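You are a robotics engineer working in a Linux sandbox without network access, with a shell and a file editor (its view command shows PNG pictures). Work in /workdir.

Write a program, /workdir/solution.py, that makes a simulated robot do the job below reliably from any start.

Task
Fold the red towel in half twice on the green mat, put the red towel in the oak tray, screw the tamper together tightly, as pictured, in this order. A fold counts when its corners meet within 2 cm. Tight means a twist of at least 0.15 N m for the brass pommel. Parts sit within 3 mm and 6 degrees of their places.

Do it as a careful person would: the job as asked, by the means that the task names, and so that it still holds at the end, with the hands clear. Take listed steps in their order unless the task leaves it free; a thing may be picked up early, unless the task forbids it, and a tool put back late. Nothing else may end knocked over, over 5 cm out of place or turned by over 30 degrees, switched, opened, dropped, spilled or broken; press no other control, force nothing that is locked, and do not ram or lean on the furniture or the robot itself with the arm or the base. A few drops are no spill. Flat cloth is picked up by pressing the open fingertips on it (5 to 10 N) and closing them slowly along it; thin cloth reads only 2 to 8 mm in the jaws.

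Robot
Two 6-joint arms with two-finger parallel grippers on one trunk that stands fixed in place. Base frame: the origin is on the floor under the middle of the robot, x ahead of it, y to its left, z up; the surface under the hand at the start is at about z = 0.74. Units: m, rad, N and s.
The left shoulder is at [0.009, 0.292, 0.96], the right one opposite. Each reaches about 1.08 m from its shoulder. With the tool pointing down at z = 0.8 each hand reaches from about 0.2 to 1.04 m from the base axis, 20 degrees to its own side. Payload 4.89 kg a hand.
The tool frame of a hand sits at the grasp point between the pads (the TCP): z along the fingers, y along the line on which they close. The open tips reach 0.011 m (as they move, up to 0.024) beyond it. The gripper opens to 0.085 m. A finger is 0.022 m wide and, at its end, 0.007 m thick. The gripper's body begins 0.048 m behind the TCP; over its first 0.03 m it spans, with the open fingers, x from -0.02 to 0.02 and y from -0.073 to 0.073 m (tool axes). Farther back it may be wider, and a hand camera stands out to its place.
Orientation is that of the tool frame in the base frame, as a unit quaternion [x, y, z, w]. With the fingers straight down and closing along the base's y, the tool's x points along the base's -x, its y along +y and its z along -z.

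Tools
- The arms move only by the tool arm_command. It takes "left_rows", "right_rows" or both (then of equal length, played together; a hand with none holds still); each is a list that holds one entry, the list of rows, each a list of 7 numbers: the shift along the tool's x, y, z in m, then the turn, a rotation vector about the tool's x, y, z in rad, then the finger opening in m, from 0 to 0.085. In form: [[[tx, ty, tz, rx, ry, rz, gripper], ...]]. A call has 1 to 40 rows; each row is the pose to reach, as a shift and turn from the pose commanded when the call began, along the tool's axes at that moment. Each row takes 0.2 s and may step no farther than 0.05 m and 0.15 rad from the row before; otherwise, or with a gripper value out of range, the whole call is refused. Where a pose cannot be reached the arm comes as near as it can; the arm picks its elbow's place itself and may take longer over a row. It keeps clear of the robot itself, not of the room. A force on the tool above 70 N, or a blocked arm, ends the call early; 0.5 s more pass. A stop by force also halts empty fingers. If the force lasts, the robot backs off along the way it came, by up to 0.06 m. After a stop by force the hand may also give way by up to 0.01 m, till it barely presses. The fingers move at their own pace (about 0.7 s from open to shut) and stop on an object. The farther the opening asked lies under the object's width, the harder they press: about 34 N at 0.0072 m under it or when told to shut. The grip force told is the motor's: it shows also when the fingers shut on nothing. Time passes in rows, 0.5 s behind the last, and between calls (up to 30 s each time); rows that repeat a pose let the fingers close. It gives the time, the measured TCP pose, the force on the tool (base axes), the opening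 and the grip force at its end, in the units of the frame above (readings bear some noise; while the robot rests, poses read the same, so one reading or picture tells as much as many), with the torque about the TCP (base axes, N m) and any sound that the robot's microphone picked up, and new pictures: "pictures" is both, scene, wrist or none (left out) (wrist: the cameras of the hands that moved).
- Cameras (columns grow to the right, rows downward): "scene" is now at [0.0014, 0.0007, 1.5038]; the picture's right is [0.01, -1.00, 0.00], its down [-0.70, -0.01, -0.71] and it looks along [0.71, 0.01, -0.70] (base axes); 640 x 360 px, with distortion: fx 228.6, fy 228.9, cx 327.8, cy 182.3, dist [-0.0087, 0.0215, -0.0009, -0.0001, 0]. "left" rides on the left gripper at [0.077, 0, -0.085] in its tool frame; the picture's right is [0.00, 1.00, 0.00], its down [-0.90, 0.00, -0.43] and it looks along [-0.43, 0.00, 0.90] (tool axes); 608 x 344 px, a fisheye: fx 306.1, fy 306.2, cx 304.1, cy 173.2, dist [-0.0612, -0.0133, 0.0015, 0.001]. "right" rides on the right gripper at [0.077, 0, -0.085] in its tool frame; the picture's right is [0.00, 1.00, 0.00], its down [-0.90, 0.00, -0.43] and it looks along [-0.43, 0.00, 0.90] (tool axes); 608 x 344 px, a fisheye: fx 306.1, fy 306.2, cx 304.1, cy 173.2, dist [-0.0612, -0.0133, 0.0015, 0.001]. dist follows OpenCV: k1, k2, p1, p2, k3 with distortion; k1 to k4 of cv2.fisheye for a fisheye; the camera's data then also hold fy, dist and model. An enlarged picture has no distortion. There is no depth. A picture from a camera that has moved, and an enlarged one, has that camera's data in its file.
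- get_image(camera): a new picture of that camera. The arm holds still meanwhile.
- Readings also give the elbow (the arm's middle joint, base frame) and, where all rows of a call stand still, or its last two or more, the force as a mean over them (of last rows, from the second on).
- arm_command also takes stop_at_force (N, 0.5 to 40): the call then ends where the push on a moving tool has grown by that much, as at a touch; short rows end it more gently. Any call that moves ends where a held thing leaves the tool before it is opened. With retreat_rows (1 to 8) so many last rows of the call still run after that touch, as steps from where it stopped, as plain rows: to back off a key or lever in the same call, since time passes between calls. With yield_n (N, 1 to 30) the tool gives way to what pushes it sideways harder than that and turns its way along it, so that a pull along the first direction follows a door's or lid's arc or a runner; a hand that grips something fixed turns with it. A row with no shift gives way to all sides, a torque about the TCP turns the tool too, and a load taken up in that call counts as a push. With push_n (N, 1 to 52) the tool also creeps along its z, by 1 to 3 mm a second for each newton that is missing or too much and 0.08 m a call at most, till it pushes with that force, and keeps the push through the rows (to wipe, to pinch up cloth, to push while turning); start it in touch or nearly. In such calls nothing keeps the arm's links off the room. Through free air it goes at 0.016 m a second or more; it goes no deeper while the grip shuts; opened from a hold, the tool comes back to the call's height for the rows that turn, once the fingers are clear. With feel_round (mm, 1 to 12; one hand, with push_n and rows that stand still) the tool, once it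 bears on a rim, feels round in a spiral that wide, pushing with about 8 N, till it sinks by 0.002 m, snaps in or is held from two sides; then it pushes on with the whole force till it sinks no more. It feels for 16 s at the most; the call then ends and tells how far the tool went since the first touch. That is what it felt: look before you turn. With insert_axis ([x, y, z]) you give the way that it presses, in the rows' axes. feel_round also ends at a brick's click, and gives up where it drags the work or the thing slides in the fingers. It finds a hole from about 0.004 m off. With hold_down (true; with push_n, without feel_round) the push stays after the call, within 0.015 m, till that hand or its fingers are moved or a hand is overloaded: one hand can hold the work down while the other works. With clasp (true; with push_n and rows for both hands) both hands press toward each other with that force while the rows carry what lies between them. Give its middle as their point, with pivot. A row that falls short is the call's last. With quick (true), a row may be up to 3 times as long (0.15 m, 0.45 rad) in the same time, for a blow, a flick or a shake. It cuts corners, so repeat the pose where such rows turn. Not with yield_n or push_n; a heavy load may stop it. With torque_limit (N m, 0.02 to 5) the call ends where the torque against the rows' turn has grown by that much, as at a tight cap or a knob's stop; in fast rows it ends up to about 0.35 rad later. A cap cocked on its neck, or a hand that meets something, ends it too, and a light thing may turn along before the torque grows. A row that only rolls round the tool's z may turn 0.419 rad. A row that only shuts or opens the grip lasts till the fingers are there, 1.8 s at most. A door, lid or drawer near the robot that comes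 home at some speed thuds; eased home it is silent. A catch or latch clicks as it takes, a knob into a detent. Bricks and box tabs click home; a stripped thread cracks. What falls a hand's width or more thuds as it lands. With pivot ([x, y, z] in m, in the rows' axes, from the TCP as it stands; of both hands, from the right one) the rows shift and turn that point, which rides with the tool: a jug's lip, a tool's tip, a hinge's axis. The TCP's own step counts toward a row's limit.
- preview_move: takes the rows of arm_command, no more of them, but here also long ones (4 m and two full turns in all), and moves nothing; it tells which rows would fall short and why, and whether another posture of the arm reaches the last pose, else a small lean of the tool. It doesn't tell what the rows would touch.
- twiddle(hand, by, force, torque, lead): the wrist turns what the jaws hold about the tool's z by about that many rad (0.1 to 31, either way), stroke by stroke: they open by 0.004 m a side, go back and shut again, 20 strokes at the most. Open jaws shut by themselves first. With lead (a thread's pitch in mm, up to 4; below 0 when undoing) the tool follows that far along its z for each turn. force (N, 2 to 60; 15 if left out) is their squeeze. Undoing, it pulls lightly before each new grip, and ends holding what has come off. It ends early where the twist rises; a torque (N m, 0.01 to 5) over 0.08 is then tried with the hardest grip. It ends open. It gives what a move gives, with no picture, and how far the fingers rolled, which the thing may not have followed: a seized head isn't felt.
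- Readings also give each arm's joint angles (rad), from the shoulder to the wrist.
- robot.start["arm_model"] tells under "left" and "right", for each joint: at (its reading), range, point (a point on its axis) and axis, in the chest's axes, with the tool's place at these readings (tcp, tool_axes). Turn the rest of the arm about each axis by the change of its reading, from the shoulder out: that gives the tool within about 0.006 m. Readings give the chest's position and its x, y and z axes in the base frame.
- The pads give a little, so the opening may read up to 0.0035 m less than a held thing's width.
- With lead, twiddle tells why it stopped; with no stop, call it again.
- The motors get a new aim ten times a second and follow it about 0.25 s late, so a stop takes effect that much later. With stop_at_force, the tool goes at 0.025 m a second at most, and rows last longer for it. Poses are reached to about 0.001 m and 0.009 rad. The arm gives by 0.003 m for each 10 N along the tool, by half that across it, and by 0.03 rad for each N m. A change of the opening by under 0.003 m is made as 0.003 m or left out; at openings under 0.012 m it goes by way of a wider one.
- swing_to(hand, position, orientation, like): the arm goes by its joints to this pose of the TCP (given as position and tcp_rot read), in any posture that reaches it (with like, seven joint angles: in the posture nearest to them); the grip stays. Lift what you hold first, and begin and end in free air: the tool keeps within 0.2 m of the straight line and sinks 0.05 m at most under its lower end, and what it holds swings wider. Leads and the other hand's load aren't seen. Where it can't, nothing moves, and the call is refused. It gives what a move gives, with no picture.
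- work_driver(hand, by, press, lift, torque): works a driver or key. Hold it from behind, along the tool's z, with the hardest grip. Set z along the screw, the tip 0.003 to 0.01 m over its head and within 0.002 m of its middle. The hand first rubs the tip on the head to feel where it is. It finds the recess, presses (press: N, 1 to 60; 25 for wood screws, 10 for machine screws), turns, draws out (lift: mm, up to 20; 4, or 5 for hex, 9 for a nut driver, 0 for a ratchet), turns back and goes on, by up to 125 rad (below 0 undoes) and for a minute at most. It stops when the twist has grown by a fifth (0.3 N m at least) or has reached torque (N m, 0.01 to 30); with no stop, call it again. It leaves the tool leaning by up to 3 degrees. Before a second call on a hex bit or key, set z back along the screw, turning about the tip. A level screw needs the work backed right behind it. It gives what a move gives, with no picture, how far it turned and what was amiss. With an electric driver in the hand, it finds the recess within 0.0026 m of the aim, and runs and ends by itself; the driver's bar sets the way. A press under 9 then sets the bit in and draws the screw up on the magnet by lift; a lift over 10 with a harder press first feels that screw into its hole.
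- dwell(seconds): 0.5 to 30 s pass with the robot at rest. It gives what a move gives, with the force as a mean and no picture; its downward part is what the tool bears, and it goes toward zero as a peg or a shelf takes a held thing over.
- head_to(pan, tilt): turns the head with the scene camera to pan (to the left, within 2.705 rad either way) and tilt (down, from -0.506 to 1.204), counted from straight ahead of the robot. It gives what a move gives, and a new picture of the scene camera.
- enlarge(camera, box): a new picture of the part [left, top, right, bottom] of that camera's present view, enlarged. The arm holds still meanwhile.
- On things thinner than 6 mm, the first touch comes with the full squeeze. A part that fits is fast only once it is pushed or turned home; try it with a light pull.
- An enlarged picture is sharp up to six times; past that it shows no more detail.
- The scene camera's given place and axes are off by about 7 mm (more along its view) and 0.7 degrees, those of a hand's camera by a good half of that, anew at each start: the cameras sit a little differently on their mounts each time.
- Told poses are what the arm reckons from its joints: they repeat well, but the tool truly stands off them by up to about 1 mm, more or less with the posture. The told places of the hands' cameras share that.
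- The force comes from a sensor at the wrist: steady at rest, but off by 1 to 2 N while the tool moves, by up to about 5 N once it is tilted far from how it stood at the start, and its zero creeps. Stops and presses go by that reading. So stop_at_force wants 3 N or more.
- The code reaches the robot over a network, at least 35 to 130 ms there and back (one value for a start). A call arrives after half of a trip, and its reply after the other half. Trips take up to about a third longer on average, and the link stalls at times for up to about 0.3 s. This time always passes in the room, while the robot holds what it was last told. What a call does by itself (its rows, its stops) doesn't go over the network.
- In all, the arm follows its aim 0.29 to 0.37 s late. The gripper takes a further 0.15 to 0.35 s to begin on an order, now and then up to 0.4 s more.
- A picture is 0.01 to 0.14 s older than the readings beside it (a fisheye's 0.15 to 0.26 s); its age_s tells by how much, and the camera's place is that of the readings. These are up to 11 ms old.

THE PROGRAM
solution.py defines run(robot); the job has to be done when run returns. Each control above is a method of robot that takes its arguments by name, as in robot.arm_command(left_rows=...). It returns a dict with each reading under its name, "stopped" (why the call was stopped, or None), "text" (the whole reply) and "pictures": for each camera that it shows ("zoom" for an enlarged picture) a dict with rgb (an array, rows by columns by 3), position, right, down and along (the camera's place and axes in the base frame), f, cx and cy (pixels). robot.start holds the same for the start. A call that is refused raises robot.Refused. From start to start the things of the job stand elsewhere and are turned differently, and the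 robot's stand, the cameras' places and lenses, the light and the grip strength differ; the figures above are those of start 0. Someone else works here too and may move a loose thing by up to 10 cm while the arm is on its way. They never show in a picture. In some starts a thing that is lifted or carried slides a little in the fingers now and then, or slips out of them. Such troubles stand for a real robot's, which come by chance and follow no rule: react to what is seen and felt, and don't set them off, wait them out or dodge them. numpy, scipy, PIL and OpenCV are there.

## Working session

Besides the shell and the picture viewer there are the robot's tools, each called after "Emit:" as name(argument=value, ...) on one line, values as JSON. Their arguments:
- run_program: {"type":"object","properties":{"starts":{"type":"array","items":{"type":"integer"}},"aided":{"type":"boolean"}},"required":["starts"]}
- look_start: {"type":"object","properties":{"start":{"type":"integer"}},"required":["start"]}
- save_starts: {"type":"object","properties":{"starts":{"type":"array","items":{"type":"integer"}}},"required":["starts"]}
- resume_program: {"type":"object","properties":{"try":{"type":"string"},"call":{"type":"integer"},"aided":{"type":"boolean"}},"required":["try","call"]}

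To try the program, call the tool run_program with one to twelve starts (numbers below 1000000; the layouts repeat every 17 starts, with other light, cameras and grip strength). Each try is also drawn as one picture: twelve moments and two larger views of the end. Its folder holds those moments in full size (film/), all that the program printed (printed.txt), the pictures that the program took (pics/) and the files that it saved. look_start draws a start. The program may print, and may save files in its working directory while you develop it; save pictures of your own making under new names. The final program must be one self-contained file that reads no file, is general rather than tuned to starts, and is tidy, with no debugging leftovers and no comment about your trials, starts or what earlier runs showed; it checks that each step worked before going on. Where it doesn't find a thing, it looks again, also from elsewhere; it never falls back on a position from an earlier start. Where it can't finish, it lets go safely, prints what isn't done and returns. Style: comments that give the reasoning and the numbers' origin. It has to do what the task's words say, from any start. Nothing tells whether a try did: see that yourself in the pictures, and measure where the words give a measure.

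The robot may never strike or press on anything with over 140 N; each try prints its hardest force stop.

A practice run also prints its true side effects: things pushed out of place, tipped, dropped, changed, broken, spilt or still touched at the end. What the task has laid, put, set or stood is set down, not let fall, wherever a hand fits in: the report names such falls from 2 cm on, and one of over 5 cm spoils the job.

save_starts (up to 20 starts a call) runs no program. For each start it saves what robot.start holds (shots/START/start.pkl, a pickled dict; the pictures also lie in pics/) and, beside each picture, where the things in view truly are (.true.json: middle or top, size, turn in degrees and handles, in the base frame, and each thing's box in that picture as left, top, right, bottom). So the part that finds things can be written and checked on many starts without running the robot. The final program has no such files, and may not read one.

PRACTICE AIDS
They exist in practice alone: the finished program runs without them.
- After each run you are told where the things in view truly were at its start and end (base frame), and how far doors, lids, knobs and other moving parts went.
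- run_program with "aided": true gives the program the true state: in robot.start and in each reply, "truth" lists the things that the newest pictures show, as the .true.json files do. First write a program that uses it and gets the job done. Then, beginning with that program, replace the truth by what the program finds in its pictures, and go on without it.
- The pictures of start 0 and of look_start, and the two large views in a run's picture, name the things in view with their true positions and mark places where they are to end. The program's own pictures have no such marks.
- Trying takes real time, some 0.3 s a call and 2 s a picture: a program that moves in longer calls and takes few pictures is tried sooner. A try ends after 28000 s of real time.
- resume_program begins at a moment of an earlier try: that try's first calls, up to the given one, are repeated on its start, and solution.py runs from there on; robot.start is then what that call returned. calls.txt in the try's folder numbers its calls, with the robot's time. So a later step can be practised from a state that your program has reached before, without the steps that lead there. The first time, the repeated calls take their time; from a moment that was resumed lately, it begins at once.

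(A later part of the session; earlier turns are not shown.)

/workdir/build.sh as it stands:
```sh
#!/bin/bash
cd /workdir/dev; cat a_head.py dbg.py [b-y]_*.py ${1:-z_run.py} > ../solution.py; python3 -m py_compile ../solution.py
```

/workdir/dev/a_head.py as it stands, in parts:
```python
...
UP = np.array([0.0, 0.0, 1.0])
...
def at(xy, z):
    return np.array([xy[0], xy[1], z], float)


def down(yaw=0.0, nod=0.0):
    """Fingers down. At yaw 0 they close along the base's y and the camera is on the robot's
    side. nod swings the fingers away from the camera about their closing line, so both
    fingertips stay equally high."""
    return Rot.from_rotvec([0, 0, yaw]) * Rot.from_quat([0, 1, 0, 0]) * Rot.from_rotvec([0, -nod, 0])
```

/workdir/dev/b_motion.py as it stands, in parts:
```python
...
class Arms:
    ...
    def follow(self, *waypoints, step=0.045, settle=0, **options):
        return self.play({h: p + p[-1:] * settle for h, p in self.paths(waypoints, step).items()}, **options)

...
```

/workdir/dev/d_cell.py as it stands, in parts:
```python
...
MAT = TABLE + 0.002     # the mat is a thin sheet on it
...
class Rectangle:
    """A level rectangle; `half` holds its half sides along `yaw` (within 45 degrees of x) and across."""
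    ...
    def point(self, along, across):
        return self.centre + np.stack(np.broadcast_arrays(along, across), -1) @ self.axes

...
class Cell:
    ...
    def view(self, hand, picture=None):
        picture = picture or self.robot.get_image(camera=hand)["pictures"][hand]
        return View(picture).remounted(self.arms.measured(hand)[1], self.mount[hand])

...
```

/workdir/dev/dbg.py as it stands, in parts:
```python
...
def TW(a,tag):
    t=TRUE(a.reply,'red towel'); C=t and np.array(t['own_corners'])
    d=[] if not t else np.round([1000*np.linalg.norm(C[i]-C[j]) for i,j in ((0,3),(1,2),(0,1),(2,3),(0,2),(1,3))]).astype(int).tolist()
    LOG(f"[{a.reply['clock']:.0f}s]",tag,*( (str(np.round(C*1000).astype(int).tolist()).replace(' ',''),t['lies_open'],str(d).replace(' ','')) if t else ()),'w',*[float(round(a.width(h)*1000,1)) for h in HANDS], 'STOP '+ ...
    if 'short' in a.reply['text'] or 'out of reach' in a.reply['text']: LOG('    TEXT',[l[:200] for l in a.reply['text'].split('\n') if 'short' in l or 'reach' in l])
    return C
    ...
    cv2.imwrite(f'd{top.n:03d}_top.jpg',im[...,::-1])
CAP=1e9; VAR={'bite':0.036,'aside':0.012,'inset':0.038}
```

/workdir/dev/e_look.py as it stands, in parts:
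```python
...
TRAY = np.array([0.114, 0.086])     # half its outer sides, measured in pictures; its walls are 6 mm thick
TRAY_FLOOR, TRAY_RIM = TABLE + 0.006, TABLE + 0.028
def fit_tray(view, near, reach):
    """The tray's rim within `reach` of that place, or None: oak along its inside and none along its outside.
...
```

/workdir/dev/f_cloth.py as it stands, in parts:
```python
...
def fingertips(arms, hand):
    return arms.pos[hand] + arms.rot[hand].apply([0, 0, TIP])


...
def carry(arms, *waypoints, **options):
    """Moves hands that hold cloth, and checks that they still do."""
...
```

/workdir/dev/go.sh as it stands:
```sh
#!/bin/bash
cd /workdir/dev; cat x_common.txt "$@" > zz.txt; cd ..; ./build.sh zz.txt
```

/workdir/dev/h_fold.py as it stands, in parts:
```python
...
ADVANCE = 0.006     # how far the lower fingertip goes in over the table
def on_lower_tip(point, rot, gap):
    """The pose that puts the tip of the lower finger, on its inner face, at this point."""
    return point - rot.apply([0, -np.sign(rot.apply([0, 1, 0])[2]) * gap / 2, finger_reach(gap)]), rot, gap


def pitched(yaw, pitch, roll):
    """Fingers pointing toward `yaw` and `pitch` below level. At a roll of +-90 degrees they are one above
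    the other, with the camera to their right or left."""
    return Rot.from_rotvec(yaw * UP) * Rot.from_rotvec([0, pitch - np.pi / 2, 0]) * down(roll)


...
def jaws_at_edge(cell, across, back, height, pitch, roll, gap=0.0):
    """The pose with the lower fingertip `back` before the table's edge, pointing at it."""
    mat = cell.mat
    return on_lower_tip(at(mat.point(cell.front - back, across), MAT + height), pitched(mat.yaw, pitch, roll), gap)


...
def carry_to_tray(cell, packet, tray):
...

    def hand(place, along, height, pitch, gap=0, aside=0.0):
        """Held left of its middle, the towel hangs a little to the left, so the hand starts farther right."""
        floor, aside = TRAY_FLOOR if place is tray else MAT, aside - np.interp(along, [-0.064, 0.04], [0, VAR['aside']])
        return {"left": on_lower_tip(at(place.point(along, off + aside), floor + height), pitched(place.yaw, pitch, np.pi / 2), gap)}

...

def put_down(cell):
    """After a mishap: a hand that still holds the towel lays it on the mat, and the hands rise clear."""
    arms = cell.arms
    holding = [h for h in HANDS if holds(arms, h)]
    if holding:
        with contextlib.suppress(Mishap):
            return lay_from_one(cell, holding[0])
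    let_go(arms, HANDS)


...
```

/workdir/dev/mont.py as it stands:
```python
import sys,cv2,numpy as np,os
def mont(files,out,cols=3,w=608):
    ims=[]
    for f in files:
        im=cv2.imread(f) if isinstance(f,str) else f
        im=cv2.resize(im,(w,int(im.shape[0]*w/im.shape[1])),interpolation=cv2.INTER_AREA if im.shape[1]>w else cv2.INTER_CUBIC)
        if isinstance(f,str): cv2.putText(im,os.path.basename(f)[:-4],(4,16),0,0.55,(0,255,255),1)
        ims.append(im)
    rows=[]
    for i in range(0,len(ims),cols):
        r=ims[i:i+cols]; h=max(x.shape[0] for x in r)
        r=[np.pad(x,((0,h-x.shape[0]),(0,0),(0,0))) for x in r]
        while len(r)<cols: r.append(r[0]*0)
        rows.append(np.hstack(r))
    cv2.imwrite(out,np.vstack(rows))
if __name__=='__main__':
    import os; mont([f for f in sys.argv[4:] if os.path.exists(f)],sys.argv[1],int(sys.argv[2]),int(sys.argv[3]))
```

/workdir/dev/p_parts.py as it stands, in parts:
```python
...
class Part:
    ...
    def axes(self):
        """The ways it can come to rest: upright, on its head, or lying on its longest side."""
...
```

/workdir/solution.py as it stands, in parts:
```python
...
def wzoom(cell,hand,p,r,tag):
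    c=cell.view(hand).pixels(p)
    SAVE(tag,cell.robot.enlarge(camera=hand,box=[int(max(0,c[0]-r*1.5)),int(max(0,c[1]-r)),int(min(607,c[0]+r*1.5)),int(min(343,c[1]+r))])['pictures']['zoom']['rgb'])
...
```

```bash
cd /workdir; cut -c1-190 runs/083_*/log.txt; ls runs/083_*/*.jpg
```

```text
VAR 081_start187 {'bite': 0.036, 'aside': 0.02, 'inset': 0.022, 'trace': 2}
[246s] look [[608,90,753],[607,88,754],[607,90,739],[608,89,751]] 0.26 [2,15,2,12,14,3] w 84.8 40.3  tip [694, -24, 1048]
  sheet 0.254 box [181, 129] -0.03 d [178, 176] w [123, 127] [605, 93] 3 [599, -29] 3 [783, 93] 5 [776, -33] 1
  tray 0.9340000152587891 [0.774, 0.307] 0.0 true [0.775, 0.306, 0.746] -90.0
  pitch 0.45
[259s] clamped [[614,90,755],[613,85,756],[613,90,753],[611,90,755]] 0.25 [3,6,5,3,2,5] w 4.3 40.9  tip [624, 71, 749]
[261s] lifta [[613,90,769],[612,85,771],[613,90,767],[611,90,769]] 0.25 [2,6,5,3,2,5] w 4.3 40.9  tip [624, 71, 764]
[262s] liftb [[627,90,808],[626,85,809],[627,90,806],[625,90,808]] 0.23 [2,6,5,3,2,5] w 4.3 40.9  tip [638, 71, 802]
[264s] liftc [[681,90,890],[680,86,892],[679,90,889],[678,91,891]] 0.14 [3,5,5,2,2,5] w 4.3 40.9  tip [688, 71, 882]
[267s] liftd [[779,74,972],[778,70,974],[777,74,972],[776,75,974]] 0.08 [4,5,5,2,2,5] w 4.3 40.9  tip [784, 55, 962]
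[269s] lifte [[839,71,962],[839,66,964],[837,71,962],[837,71,964]] 0.08 [3,6,5,2,2,5] w 4.3 40.9  tip [844, 51, 952]
[269s] hangs [[839,71,962],[839,66,964],[837,71,962],[837,71,964]] 0.08 [3,6,5,2,2,5] w 4.3 40.9  tip [844, 51, 952]
[271s] laya [[839,70,911],[839,66,914],[837,70,912],[837,71,914]] 0.09 [4,5,5,2,2,5] w 4.3 40.9  tip [844, 51, 902]
[273s] layb [[798,70,852],[798,65,854],[797,70,852],[796,70,854]] 0.11 [3,5,5,2,1,5] w 4.0 40.9  tip [804, 51, 842]
[275s] layc [[735,81,796],[735,77,798],[733,81,796],[733,82,798]] 0.17 [3,5,4,2,2,5] w 4.0 40.9  tip [742, 63, 787]
[277s] layd [[693,90,765],[692,85,767],[691,90,764],[690,90,767]] 0.18 [4,6,5,3,2,5] w 4.3 40.9  tip [700, 71, 756]
[277s] laid [[693,90,765],[692,85,767],[691,90,764],[690,90,767]] 0.18 [4,6,5,3,2,5] w 4.3 40.9  tip [700, 71, 756]
[279s] open [[698,90,769],[696,86,771],[694,90,767],[695,90,769]] 0.18 [3,6,5,2,4,5] w 25.1 40.9  tip [709, 71, 763]
[281s] shut [[692,90,765],[691,86,768],[691,90,764],[691,90,766]] 0.18 [1,6,5,2,1,4] w 4.0 40.9  tip [700, 71, 756]
[283s] lifta [[718,85,872],[717,81,875],[716,86,872],[716,86,873]] 0.13 [2,6,5,1,2,5] w 4.0 40.9  tip [724, 66, 862]
[286s] liftb [[789,73,982],[788,69,984],[787,73,982],[787,73,983]] 0.07 [2,5,5,1,2,4] w 4.0 40.9  tip [794, 53, 972]
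[289s] liftc [[848,346,985],[848,342,987],[846,346,985],[847,346,986]] 0.07 [1,5,4,1,2,4] w 4.0 40.9  tip [853, 326, 974]
[289s] over tray [[848,346,985],[848,342,987],[846,346,985],[847,346,986]] 0.07 [1,5,4,1,2,4] w 4.0 40.9  tip [853, 326, 974]
  tray 0.5820000171661377 [0.774, 0.307] 0.0 true [0.775, 0.306, 0.746] -90.0
[292s] laya [[849,346,917],[849,342,920],[847,346,917],[847,346,919]] 0.08 [3,5,5,2,2,5] w 4.0 40.9  tip [854, 326, 906]
[294s] layb [[808,345,856],[807,341,859],[806,346,856],[806,346,858]] 0.11 [3,6,5,2,2,5] w 4.0 40.9  tip [814, 326, 846]
[296s] layc [[745,357,801],[744,353,803],[744,357,800],[743,357,802]] 0.17 [2,5,5,2,1,4] w 4.0 40.9  tip [752, 338, 791]
[298s] layd [[702,364,769],[702,360,772],[701,365,769],[700,365,770]] 0.19 [2,6,5,1,1,6] w 4.0 40.9  tip [710, 346, 760]
[298s] laid [[702,364,769],[702,360,772],[701,365,769],[700,365,770]] 0.19 [2,6,5,1,1,6] w 4.0 40.9  tip [710, 346, 760]
[300s] open [[708,365,773],[707,361,776],[705,365,771],[706,365,773]] 0.19 [2,7,5,2,4,5] w 25.1 40.9  tip [719, 346, 767]
[303s] free [[694,363,753],[695,359,754],[690,363,748],[692,364,750]] 0.2 [4,9,4,3,6,7] w 25.1 40.9  tip [673, 346, 870]
  tray 0.925000011920929 [0.774, 0.307] 0.0 true [0.775, 0.306, 0.746] -90.0
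[306s] look [[694,363,753],[695,359,754],[690,363,748],[692,364,750]] 0.2 [4,9,4,3,6,7] w 85.1 40.9  tip [764, 285, 988]
  sheet 0.193 box [193, 101] -0.04 d [207, 221] w [105, 108] [688, 365] 4 [673, 261] 25 [896, 358] 27 [894, 250] 39
MISHAP the towel does not lie folded in the tray
runs/083_start187/d001_top.jpg
runs/083_start187/d002_tray.jpg
runs/083_start187/d003_lift.jpg
runs/083_start187/d004_lift.jpg
runs/083_start187/d005_lift.jpg
runs/083_start187/d006_lift.jpg
runs/083_start187/d007_lift.jpg
runs/083_start187/d008_lay.jpg
runs/083_start187/d009_lay.jpg
runs/083_start187/d010_lay.jpg
runs/083_start187/d011_lay.jpg
runs/083_start187/d012_lift.jpg
runs/083_start187/d013_lift.jpg
runs/083_start187/d014_lift.jpg
runs/083_start187/d015_tray.jpg
runs/083_start187/d016_lay.jpg
runs/083_start187/d017_lay.jpg
runs/083_start187/d018_lay.jpg
runs/083_start187/d019_lay.jpg
runs/083_start187/d020_tray.jpg
runs/083_start187/d021_top.jpg
runs/083_start187/d022_w.jpg
```

```bash
cd /workdir/runs/083_start187; python3 ../../dev/mont.py /tmp/m.jpg 4 330 d004_lift.jpg d005_lift.jpg d006_lift.jpg d007_lift.jpg d009_lay.jpg d010_lay.jpg d011_lay.jpg d022_w.jpg
```

```text
(no output)
```

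View /tmp/m.jpg

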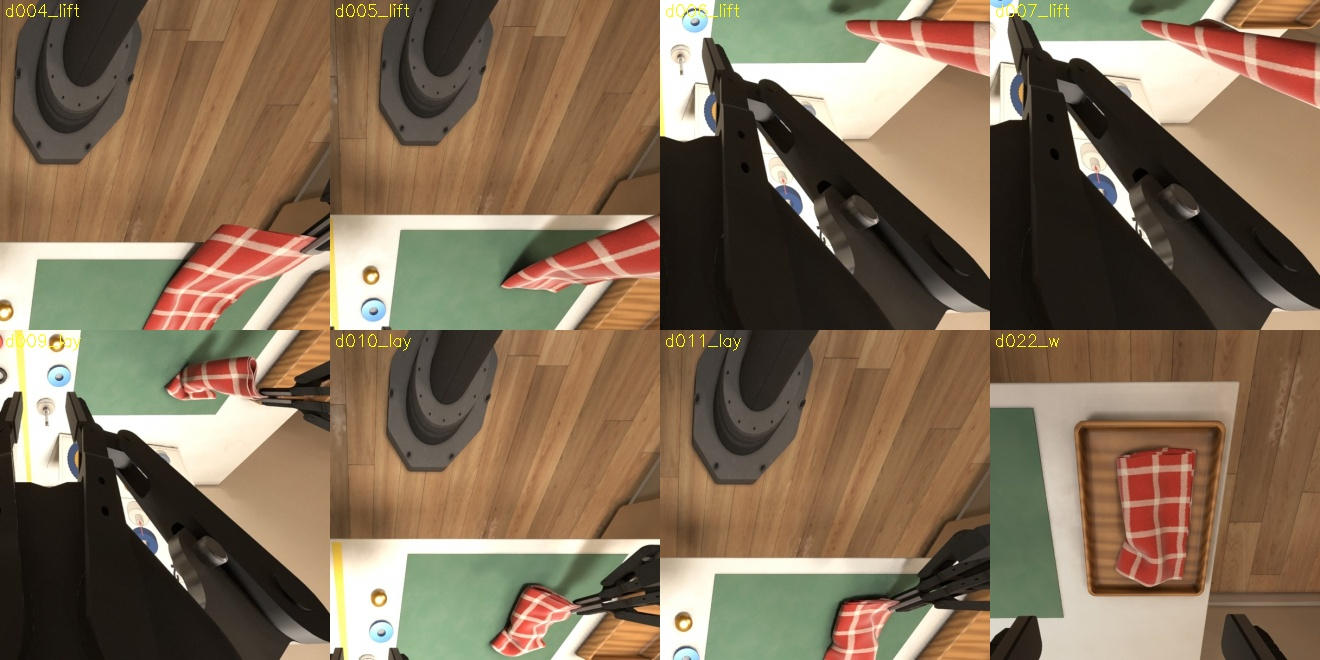

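```bash
cd /workdir/dev; python3 - <<'E'
p='h_fold.py'; s=open(p).read()
a=s.index("    def hand(place, along, height, pitch, gap=0, aside=0.0):"); b=s.index("def put_down(cell):")
s=s[:a]+'''    def hand(place, along, height, pitch, aside=-0.012, bank=0.0, gap=0):
        """A bank lowers the side with the corners."""
        rot = Rot.from_rotvec(-bank * at(place.axes[0], 0)) * pitched(place.yaw, pitch, np.pi / 2)
        return {"left": on_lower_tip(at(place.point(along, off + aside), height + (TRAY_FLOOR if place is tray else MAT)), rot, gap)}

    def steps(tag, *path, **options):
        if not VAR.get('trace'):
            return carry(arms, *path, **options)
        for k, w in enumerate(path):
            reply = carry(arms, w, **options); TW(arms, tag + 'abcdefg'[k])
            if VAR['trace'] > 1: wzoom(cell, 'right', fingertips(arms, 'left') - 0.03 * UP, 70, tag)
        return reply

    def lay(place):
        """The hand first drifts to the left, which draws out the sagging side with the second crease. In the end it
        sweeps to the right with the corners on the ground, which draws out the lowest one if it hangs down.
        The pitch keeps the lower knuckle off the table and the tray's rim."""
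        steps('lay', *[hand(place, *pose) for pose in ((0.08, 0.16, 1.1), (0.04, 0.1, 1.0), *VAR['lay'], landed)], step=0.02, settle=1)
        TW(arms, 'laid')
        arms.follow(hand(place, *landed, 0.02), step=0.012, settle=2)
        TW(arms, 'open')

    spot, landed = Rectangle(mat.point(-0.03, across - off), TRAY, mat.yaw), VAR['landed']
    steps('lift', *[{"left": jaws_at_edge(cell, across, back, height, pitch, np.pi / 2)} for back, height, pitch in (
        (-ADVANCE, 0.022, low), (-0.02, 0.06, low), (-0.07, 0.14, 0.8))], hand(spot, 0.02, 0.22, 1.1), hand(spot, 0.08, 0.21, 1.1), step=0.025, settle=1)
    TW(arms, 'hangs')
    lay(spot)
    arms.follow(hand(spot, *landed), step=0.007, settle=4)
    TW(arms, 'shut')
    reply = steps('lift', hand(spot, -0.04, 0.12, 1.0), hand(spot, 0.03, 0.23, 1.1), hand(tray, 0.08, 0.23, 1.1), step=0.025, settle=2, pictures="wrist")
    TW(arms, 'over tray')
    seen = fit_tray(cell.view("left", reply["pictures"]["left"]), tray.centre, 0.12)
    if seen and np.linalg.norm(seen.centre - tray.centre) > 0.012:      # somebody has moved it
        tray = seen
        carry(arms, hand(tray, 0.08, 0.23, 1.1), step=0.025, settle=2)
    lay(tray)
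    arms.follow(*[hand(tray, *pose, 0.02) for pose in VAR['out']], step=0.015)
    TW(arms, 'free')


'''+s[b:]
open(p,'w').write(s)
p='dbg.py'; s=open(p).read()
s=s.replace("'aside':0.012,'inset':0.038}","'inset':0.038,'lay':[(-0.022,0.048,0.9,0.006,0.2),(-0.058,0.03,0.85,0.014,0.35),(-0.064,0.013,0.85,0.002,0.35)],'landed':(-0.063,0.011,0.85,-0.009,0.35),'out':[(-0.088,0.032,0.85,-0.007,0.35),(-0.112,0.12,1.1,0,0.2)]}")
open(p,'w').write(s)
E
echo "[{'trace':1}]" > variants.txt; ./go.sh t_lib.txt exp19.txt
```

```text
(no output)
```

Emit:
resume_program(try="081_start187", call=117, aided=true)

```text
start 187: the program ran to its end; ended at 309 s after 41 calls; force stops 0; side effects: none; picture: runs/084_start187/film.png
truly, at the start (base frame, m): red towel middle [0.752, -0.069, 0.759], its own corners [[0.696, -0.089, 0.743], [0.788, -0.161, 0.748], [0.823, -0.126, 0.743], [0.709, 0.045, 0.743]], 23% lying open; towel tray top [0.775, 0.306, 0.746], turned -90.0 degrees; tamping disc middle [0.908, -0.333, 0.777], turned -94.0 degrees; blue levelling collar middle [0.813, -0.302, 0.745], turned 6.0 degrees; walnut tamper grip middle [0.654, -0.443, 0.758], turned -44.0 degrees; brass pommel middle [0.731, -0.312, 0.749], turned -172.0 degrees; new seal middle [0.725, -0.453, 0.745], turned -90.0 degrees; brass crown disc middle [0.705, -0.531, 0.745], turned -90.0 degrees; cracked seal middle [0.81, -0.453, 0.745], turned -90.0 degrees; knurled nut middle [0.705, -0.603, 0.748], turned -90.0 degrees
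truly, at the end (base frame, m): red towel middle [0.769, 0.305, 0.751], its own corners [[0.685, 0.364, 0.755], [0.685, 0.359, 0.757], [0.689, 0.358, 0.747], [0.683, 0.362, 0.751]], 27% lying open; green mat top [0.795, -0.045, 0.742], turned -90.0 degrees; towel tray top [0.776, 0.305, 0.746], turned -90.0 degrees; tamping disc middle [0.908, -0.333, 0.777], turned -94.0 degrees; blue levelling collar middle [0.813, -0.302, 0.745], turned 6.0 degrees; walnut tamper grip middle [0.654, -0.443, 0.758], turned -44.0 degrees; brass pommel middle [0.731, -0.312, 0.749], turned -172.0 degrees; new seal middle [0.725, -0.453, 0.745], turned -90.0 degrees; cracked seal middle [0.81, -0.453, 0.745], turned -90.0 degrees; oak tray middle [0.776, 0.305, 0.754], turned -90.0 degrees; brass crown disc middle [0.705, -0.531, 0.745], turned -90.0 degrees; knurled nut middle [0.705, -0.603, 0.748], turned -90.0 degrees; yellow tray middle [0.77, -0.71, 0.751], turned -90.0 degrees; leaflet middle [1.059, -0.62, 0.873], turned -90.0 degrees
```

```bash
cd /workdir; grep -v lift runs/084_*/log.txt | cut -c1-150 | sed -E 's/ \[[0-9,]+\] w/ w/'
```

```text
VAR 081_start187 {'bite': 0.036, 'inset': 0.038, 'lay': [(-0.022, 0.048, 0.9, 0.006, 0.2), (-0.058, 0.03, 0.85, 0.014, 0.35), (-0.064, 0.013, 0.85, 0.
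[246s] look [[608,90,753],[607,88,754],[607,90,739],[608,89,751]] 0.26 w 84.8 40.3  tip [694, -24, 1048]
  sheet 0.254 box [181, 129] -0.03 d [178, 176] w [123, 127] [604, 93] 3 [599, -29] 3 [783, 93] 5 [775, -33] 1
  tray 0.9459999799728394 [0.774, 0.307] 0.0 true [0.775, 0.306, 0.746] -90.0
  pitch 0.45
[259s] clamped [[608,91,756],[607,87,762],[613,91,750],[606,91,753]] 0.26 w 4.3 40.9  tip [624, 55, 749]
[268s] hangs [[837,82,966],[839,77,972],[836,81,959],[832,79,965]] 0.08 w 4.3 40.9  tip [844, 44, 951]
[269s] laya [[837,80,918],[838,75,923],[835,79,910],[831,78,916]] 0.08 w 4.3 40.9  tip [844, 43, 902]
[271s] layb [[795,80,857],[796,74,862],[794,79,849],[790,77,855]] 0.14 w 4.3 40.9  tip [804, 43, 842]
[273s] layc [[731,99,796],[731,95,803],[728,95,787],[726,96,793]] 0.22 w 4.3 40.9  tip [742, 61, 790]
[275s] layd [[694,106,770],[695,104,779],[688,94,761],[689,103,768]] 0.24 w 4.3 40.9  tip [706, 67, 772]
[276s] laye [[690,97,758],[691,93,765],[693,91,750],[684,93,755]] 0.23 w 4.3 40.9  tip [700, 57, 756]
[277s] layf [[689,88,757],[693,83,766],[695,83,748],[682,84,755]] 0.23 w 4.3 40.9  tip [700, 48, 754]
[277s] laid [[689,88,757],[693,83,766],[695,83,748],[682,84,755]] 0.23 w 4.3 40.9  tip [700, 48, 754]
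[279s] open [[685,90,761],[686,86,765],[699,83,747],[683,87,759]] 0.24 w 20.5 40.9  tip [708, 46, 756]
[281s] shut [[682,91,761],[684,87,767],[693,85,747],[677,85,757]] 0.24 w 4.3 40.9  tip [701, 46, 753]
[289s] over tray [[838,359,1000],[841,354,1004],[839,356,982],[834,355,997]] 0.09 w 4.0 40.9  tip [853, 319, 975]
  tray 0.6510000228881836 [0.774, 0.307] 0.0 true [0.775, 0.306, 0.746] -90.0
[292s] laya [[839,358,931],[843,353,935],[840,355,913],[835,354,928]] 0.1 w 4.0 40.9  tip [854, 318, 906]
[293s] layb [[796,357,869],[800,352,873],[799,355,851],[792,353,866]] 0.14 w 4.0 40.9  tip [814, 318, 846]
[295s] layc [[733,379,808],[735,375,813],[737,373,791],[729,374,803]] 0.22 w 4.0 40.9  tip [752, 336, 794]
[297s] layd [[695,387,782],[698,384,787],[700,379,766],[692,382,778]] 0.24 w 4.0 40.9  tip [716, 344, 776]
[298s] laye [[690,375,766],[693,372,772],[700,370,754],[687,371,762]] 0.24 w 4.3 40.9  tip [710, 332, 759]
[299s] layf [[692,365,766],[694,362,771],[701,359,754],[688,360,761]] 0.24 w 4.3 40.9  tip [711, 321, 757]
[299s] laid [[692,365,766],[694,362,771],[701,359,754],[688,360,761]] 0.24 w 4.3 40.9  tip [711, 321, 757]
[301s] open [[691,365,768],[691,360,772],[701,360,758],[690,362,765]] 0.25 w 20.5 40.9  tip [718, 322, 762]
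[304s] free [[685,364,755],[685,359,757],[689,358,747],[683,362,751]] 0.27 w 20.5 40.9  tip [671, 331, 870]
  tray 0.9430000185966492 [0.774, 0.307] 0.0 true [0.776, 0.305, 0.746] -90.0
[307s] look [[685,364,755],[685,359,757],[689,358,747],[683,362,751]] 0.27 w 85.1 40.9  tip [764, 286, 988]
  sheet 0.262 box [190, 131] 0.0 d [180, 191] w [116, 121] [678, 364] 0 [672, 247] 0 [859, 359] 1 [863, 238] 6
```

```bash
cd /workdir/dev; python3 - <<'E'
p='h_fold.py'; s=open(p).read()
s=s.replace("def lay(place):","def lay(place, *poses):")
s=s.replace("(0.04, 0.1, 1.0), *VAR['lay'], landed)], step=0.02, settle=1)","(0.04, 0.1, 1.0), *poses)], step=0.02, settle=1)")
s=s.replace("arms.follow(hand(place, *landed, 0.02), step=0.012, settle=2)","arms.follow(hand(place, *poses[-1], gap=0.02), step=0.012, settle=2)")
s=s.replace("mat.yaw), VAR['landed']","mat.yaw), (-0.064, 0.014, 0.85, 0)")
s=s.replace("    lay(spot)\n","    lay(spot, (-0.022, 0.045, 0.9, -0.005), landed)\n")
s=s.replace("    lay(tray)\n","    lay(tray, *VAR['lay'])\n")
open(p,'w').write(s)
p='dbg.py'; s=open(p).read()
a=s.index("'lay':[")
s=s[:a]+"'lay':[(-0.022,0.048,0.9,0.006,0.2),(-0.062,0.03,0.85,0.014,0.35),(-0.066,0.016,0.85,0.006,0.35),(-0.056,0.011,0.85,-0.009,0.35)],'out':[(-0.084,0.03,0.85,-0.007,0.35),(-0.112,0.12,1.1,0,0.2)]}\n"
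open(p,'w').write(s)
E
./go.sh t_lib.txt exp19.txt
```

```text
(no output)
```

Emit:
resume_program(try="081_start187", call=117, aided=true)

```text
start 187: the program ran to its end; ended at 306 s after 39 calls; force stops 0; side effects: none; picture: runs/085_start187/film.png
truly, at the start (base frame, m): red towel middle [0.752, -0.069, 0.759], its own corners [[0.696, -0.089, 0.743], [0.788, -0.161, 0.748], [0.823, -0.126, 0.743], [0.709, 0.045, 0.743]], 23% lying open; towel tray top [0.775, 0.306, 0.746], turned -90.0 degrees; tamping disc middle [0.908, -0.333, 0.777], turned -94.0 degrees; blue levelling collar middle [0.813, -0.302, 0.745], turned 6.0 degrees; walnut tamper grip middle [0.654, -0.443, 0.758], turned -44.0 degrees; brass pommel middle [0.731, -0.312, 0.749], turned -172.0 degrees; new seal middle [0.725, -0.453, 0.745], turned -90.0 degrees; brass crown disc middle [0.705, -0.531, 0.745], turned -90.0 degrees; cracked seal middle [0.81, -0.453, 0.745], turned -90.0 degrees; knurled nut middle [0.705, -0.603, 0.748], turned -90.0 degrees
truly, at the end (base frame, m): red towel middle [0.77, 0.294, 0.751], its own corners [[0.694, 0.361, 0.757], [0.692, 0.355, 0.759], [0.697, 0.359, 0.747], [0.694, 0.36, 0.755]], 26% lying open; green mat top [0.795, -0.045, 0.742], turned -90.0 degrees; towel tray top [0.773, 0.303, 0.746], turned -90.0 degrees; tamping disc middle [0.908, -0.333, 0.777], turned -94.0 degrees; blue levelling collar middle [0.813, -0.302, 0.745], turned 6.0 degrees; walnut tamper grip middle [0.654, -0.443, 0.758], turned -44.0 degrees; brass pommel middle [0.731, -0.312, 0.749], turned -172.0 degrees; new seal middle [0.725, -0.453, 0.745], turned -90.0 degrees; cracked seal middle [0.81, -0.453, 0.745],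 turned -90.0 degrees; oak tray middle [0.773, 0.303, 0.754], turned -90.0 degrees; brass crown disc middle [0.705, -0.531, 0.745], turned -90.0 degrees; knurled nut middle [0.705, -0.603, 0.748], turned -90.0 degrees; yellow tray middle [0.77, -0.71, 0.751], turned -90.0 degrees; leaflet middle [1.059, -0.62, 0.873], turned -90.0 degrees
```

```bash
cd /workdir; grep -v lift runs/085_*/log.txt | cut -c1-150 | sed -E 's/ \[[0-9,]+\] w/ w/'
```

```text
VAR 081_start187 {'bite': 0.036, 'inset': 0.038, 'lay': [(-0.022, 0.048, 0.9, 0.006, 0.2), (-0.062, 0.03, 0.85, 0.014, 0.35), (-0.066, 0.016, 0.85, 0.
[246s] look [[608,90,753],[607,88,754],[607,90,739],[608,89,751]] 0.26 w 84.8 40.3  tip [694, -24, 1048]
  sheet 0.254 box [181, 129] -0.03 d [178, 176] w [123, 127] [604, 93] 3 [599, -29] 3 [783, 93] 5 [775, -33] 1
  tray 0.9470000267028809 [0.774, 0.307] 0.0 true [0.775, 0.306, 0.746] -90.0
  pitch 0.45
[259s] clamped [[609,91,758],[607,87,761],[615,92,751],[607,91,754]] 0.26 w 4.3 40.9  tip [624, 55, 749]
[268s] hangs [[838,81,966],[839,76,972],[836,81,958],[832,79,964]] 0.08 w 4.3 40.9  tip [844, 43, 952]
[269s] laya [[838,81,916],[839,76,922],[836,81,908],[832,79,914]] 0.08 w 4.3 40.9  tip [844, 43, 902]
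[271s] layb [[797,81,856],[797,76,861],[796,81,848],[791,79,853]] 0.14 w 4.3 40.9  tip [804, 43, 842]
[273s] layc [[733,87,801],[732,82,805],[734,87,792],[728,85,797]] 0.22 w 4.3 40.9  tip [742, 50, 787]
[275s] layd [[690,91,769],[689,87,773],[692,91,760],[686,90,764]] 0.25 w 4.3 40.9  tip [700, 55, 756]
[275s] laid [[690,91,769],[689,87,773],[692,91,760],[686,90,764]] 0.25 w 4.3 40.9  tip [700, 55, 756]
[276s] open [[692,91,772],[691,87,776],[695,92,761],[690,90,769]] 0.25 w 20.5 40.9  tip [707, 55, 762]
[278s] shut [[690,91,771],[689,86,774],[693,92,760],[685,90,765]] 0.25 w 4.3 40.9  tip [700, 55, 756]
[286s] over tray [[847,355,991],[846,351,995],[847,357,981],[842,355,988]] 0.09 w 4.3 40.9  tip [852, 319, 974]
  tray 0.6470000147819519 [0.774, 0.307] 0.0 true [0.775, 0.306, 0.746] -90.0
[289s] laya [[849,354,923],[848,350,927],[849,355,913],[843,354,920]] 0.09 w 4.3 40.9  tip [854, 318, 906]
[291s] layb [[807,354,862],[805,349,866],[808,355,852],[801,353,858]] 0.14 w 4.3 40.9  tip [814, 318, 846]
[293s] layc [[743,374,803],[742,370,807],[746,373,793],[739,372,798]] 0.22 w 4.3 40.9  tip [752, 336, 794]
[294s] layd [[702,382,778],[701,379,782],[705,380,768],[698,380,773]] 0.24 w 4.3 40.9  tip [712, 344, 776]
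[296s] laye [[697,374,765],[696,371,768],[696,370,754],[693,371,760]] 0.25 w 4.3 40.9  tip [708, 336, 762]
[297s] layf [[705,360,765],[706,356,767],[703,355,751],[700,357,759]] 0.24 w 4.3 40.9  tip [718, 321, 759]
[297s] laid [[705,360,765],[706,356,767],[703,355,751],[700,357,759]] 0.24 w 4.3 40.9  tip [718, 321, 759]
[298s] open [[707,360,770],[706,355,773],[705,355,754],[705,358,766]] 0.25 w 18.8 40.9  tip [727, 322, 763]
[301s] free [[694,361,757],[692,355,759],[697,359,747],[694,360,755]] 0.26 w 20.5 40.9  tip [669, 332, 866]
  tray 0.9070000052452087 [0.772, 0.303] 0.0 true [0.773, 0.303, 0.746] -90.0
[304s] look [[694,361,757],[692,355,759],[697,359,747],[694,360,755]] 0.26 w 85.1 40.9  tip [764, 285, 988]
  sheet 0.256 box [192, 128] -0.07 d [161, 194] w [125, 119] [702, 359] 0 [664, 239] 6 [863, 343] 2 [858, 223] 2
```

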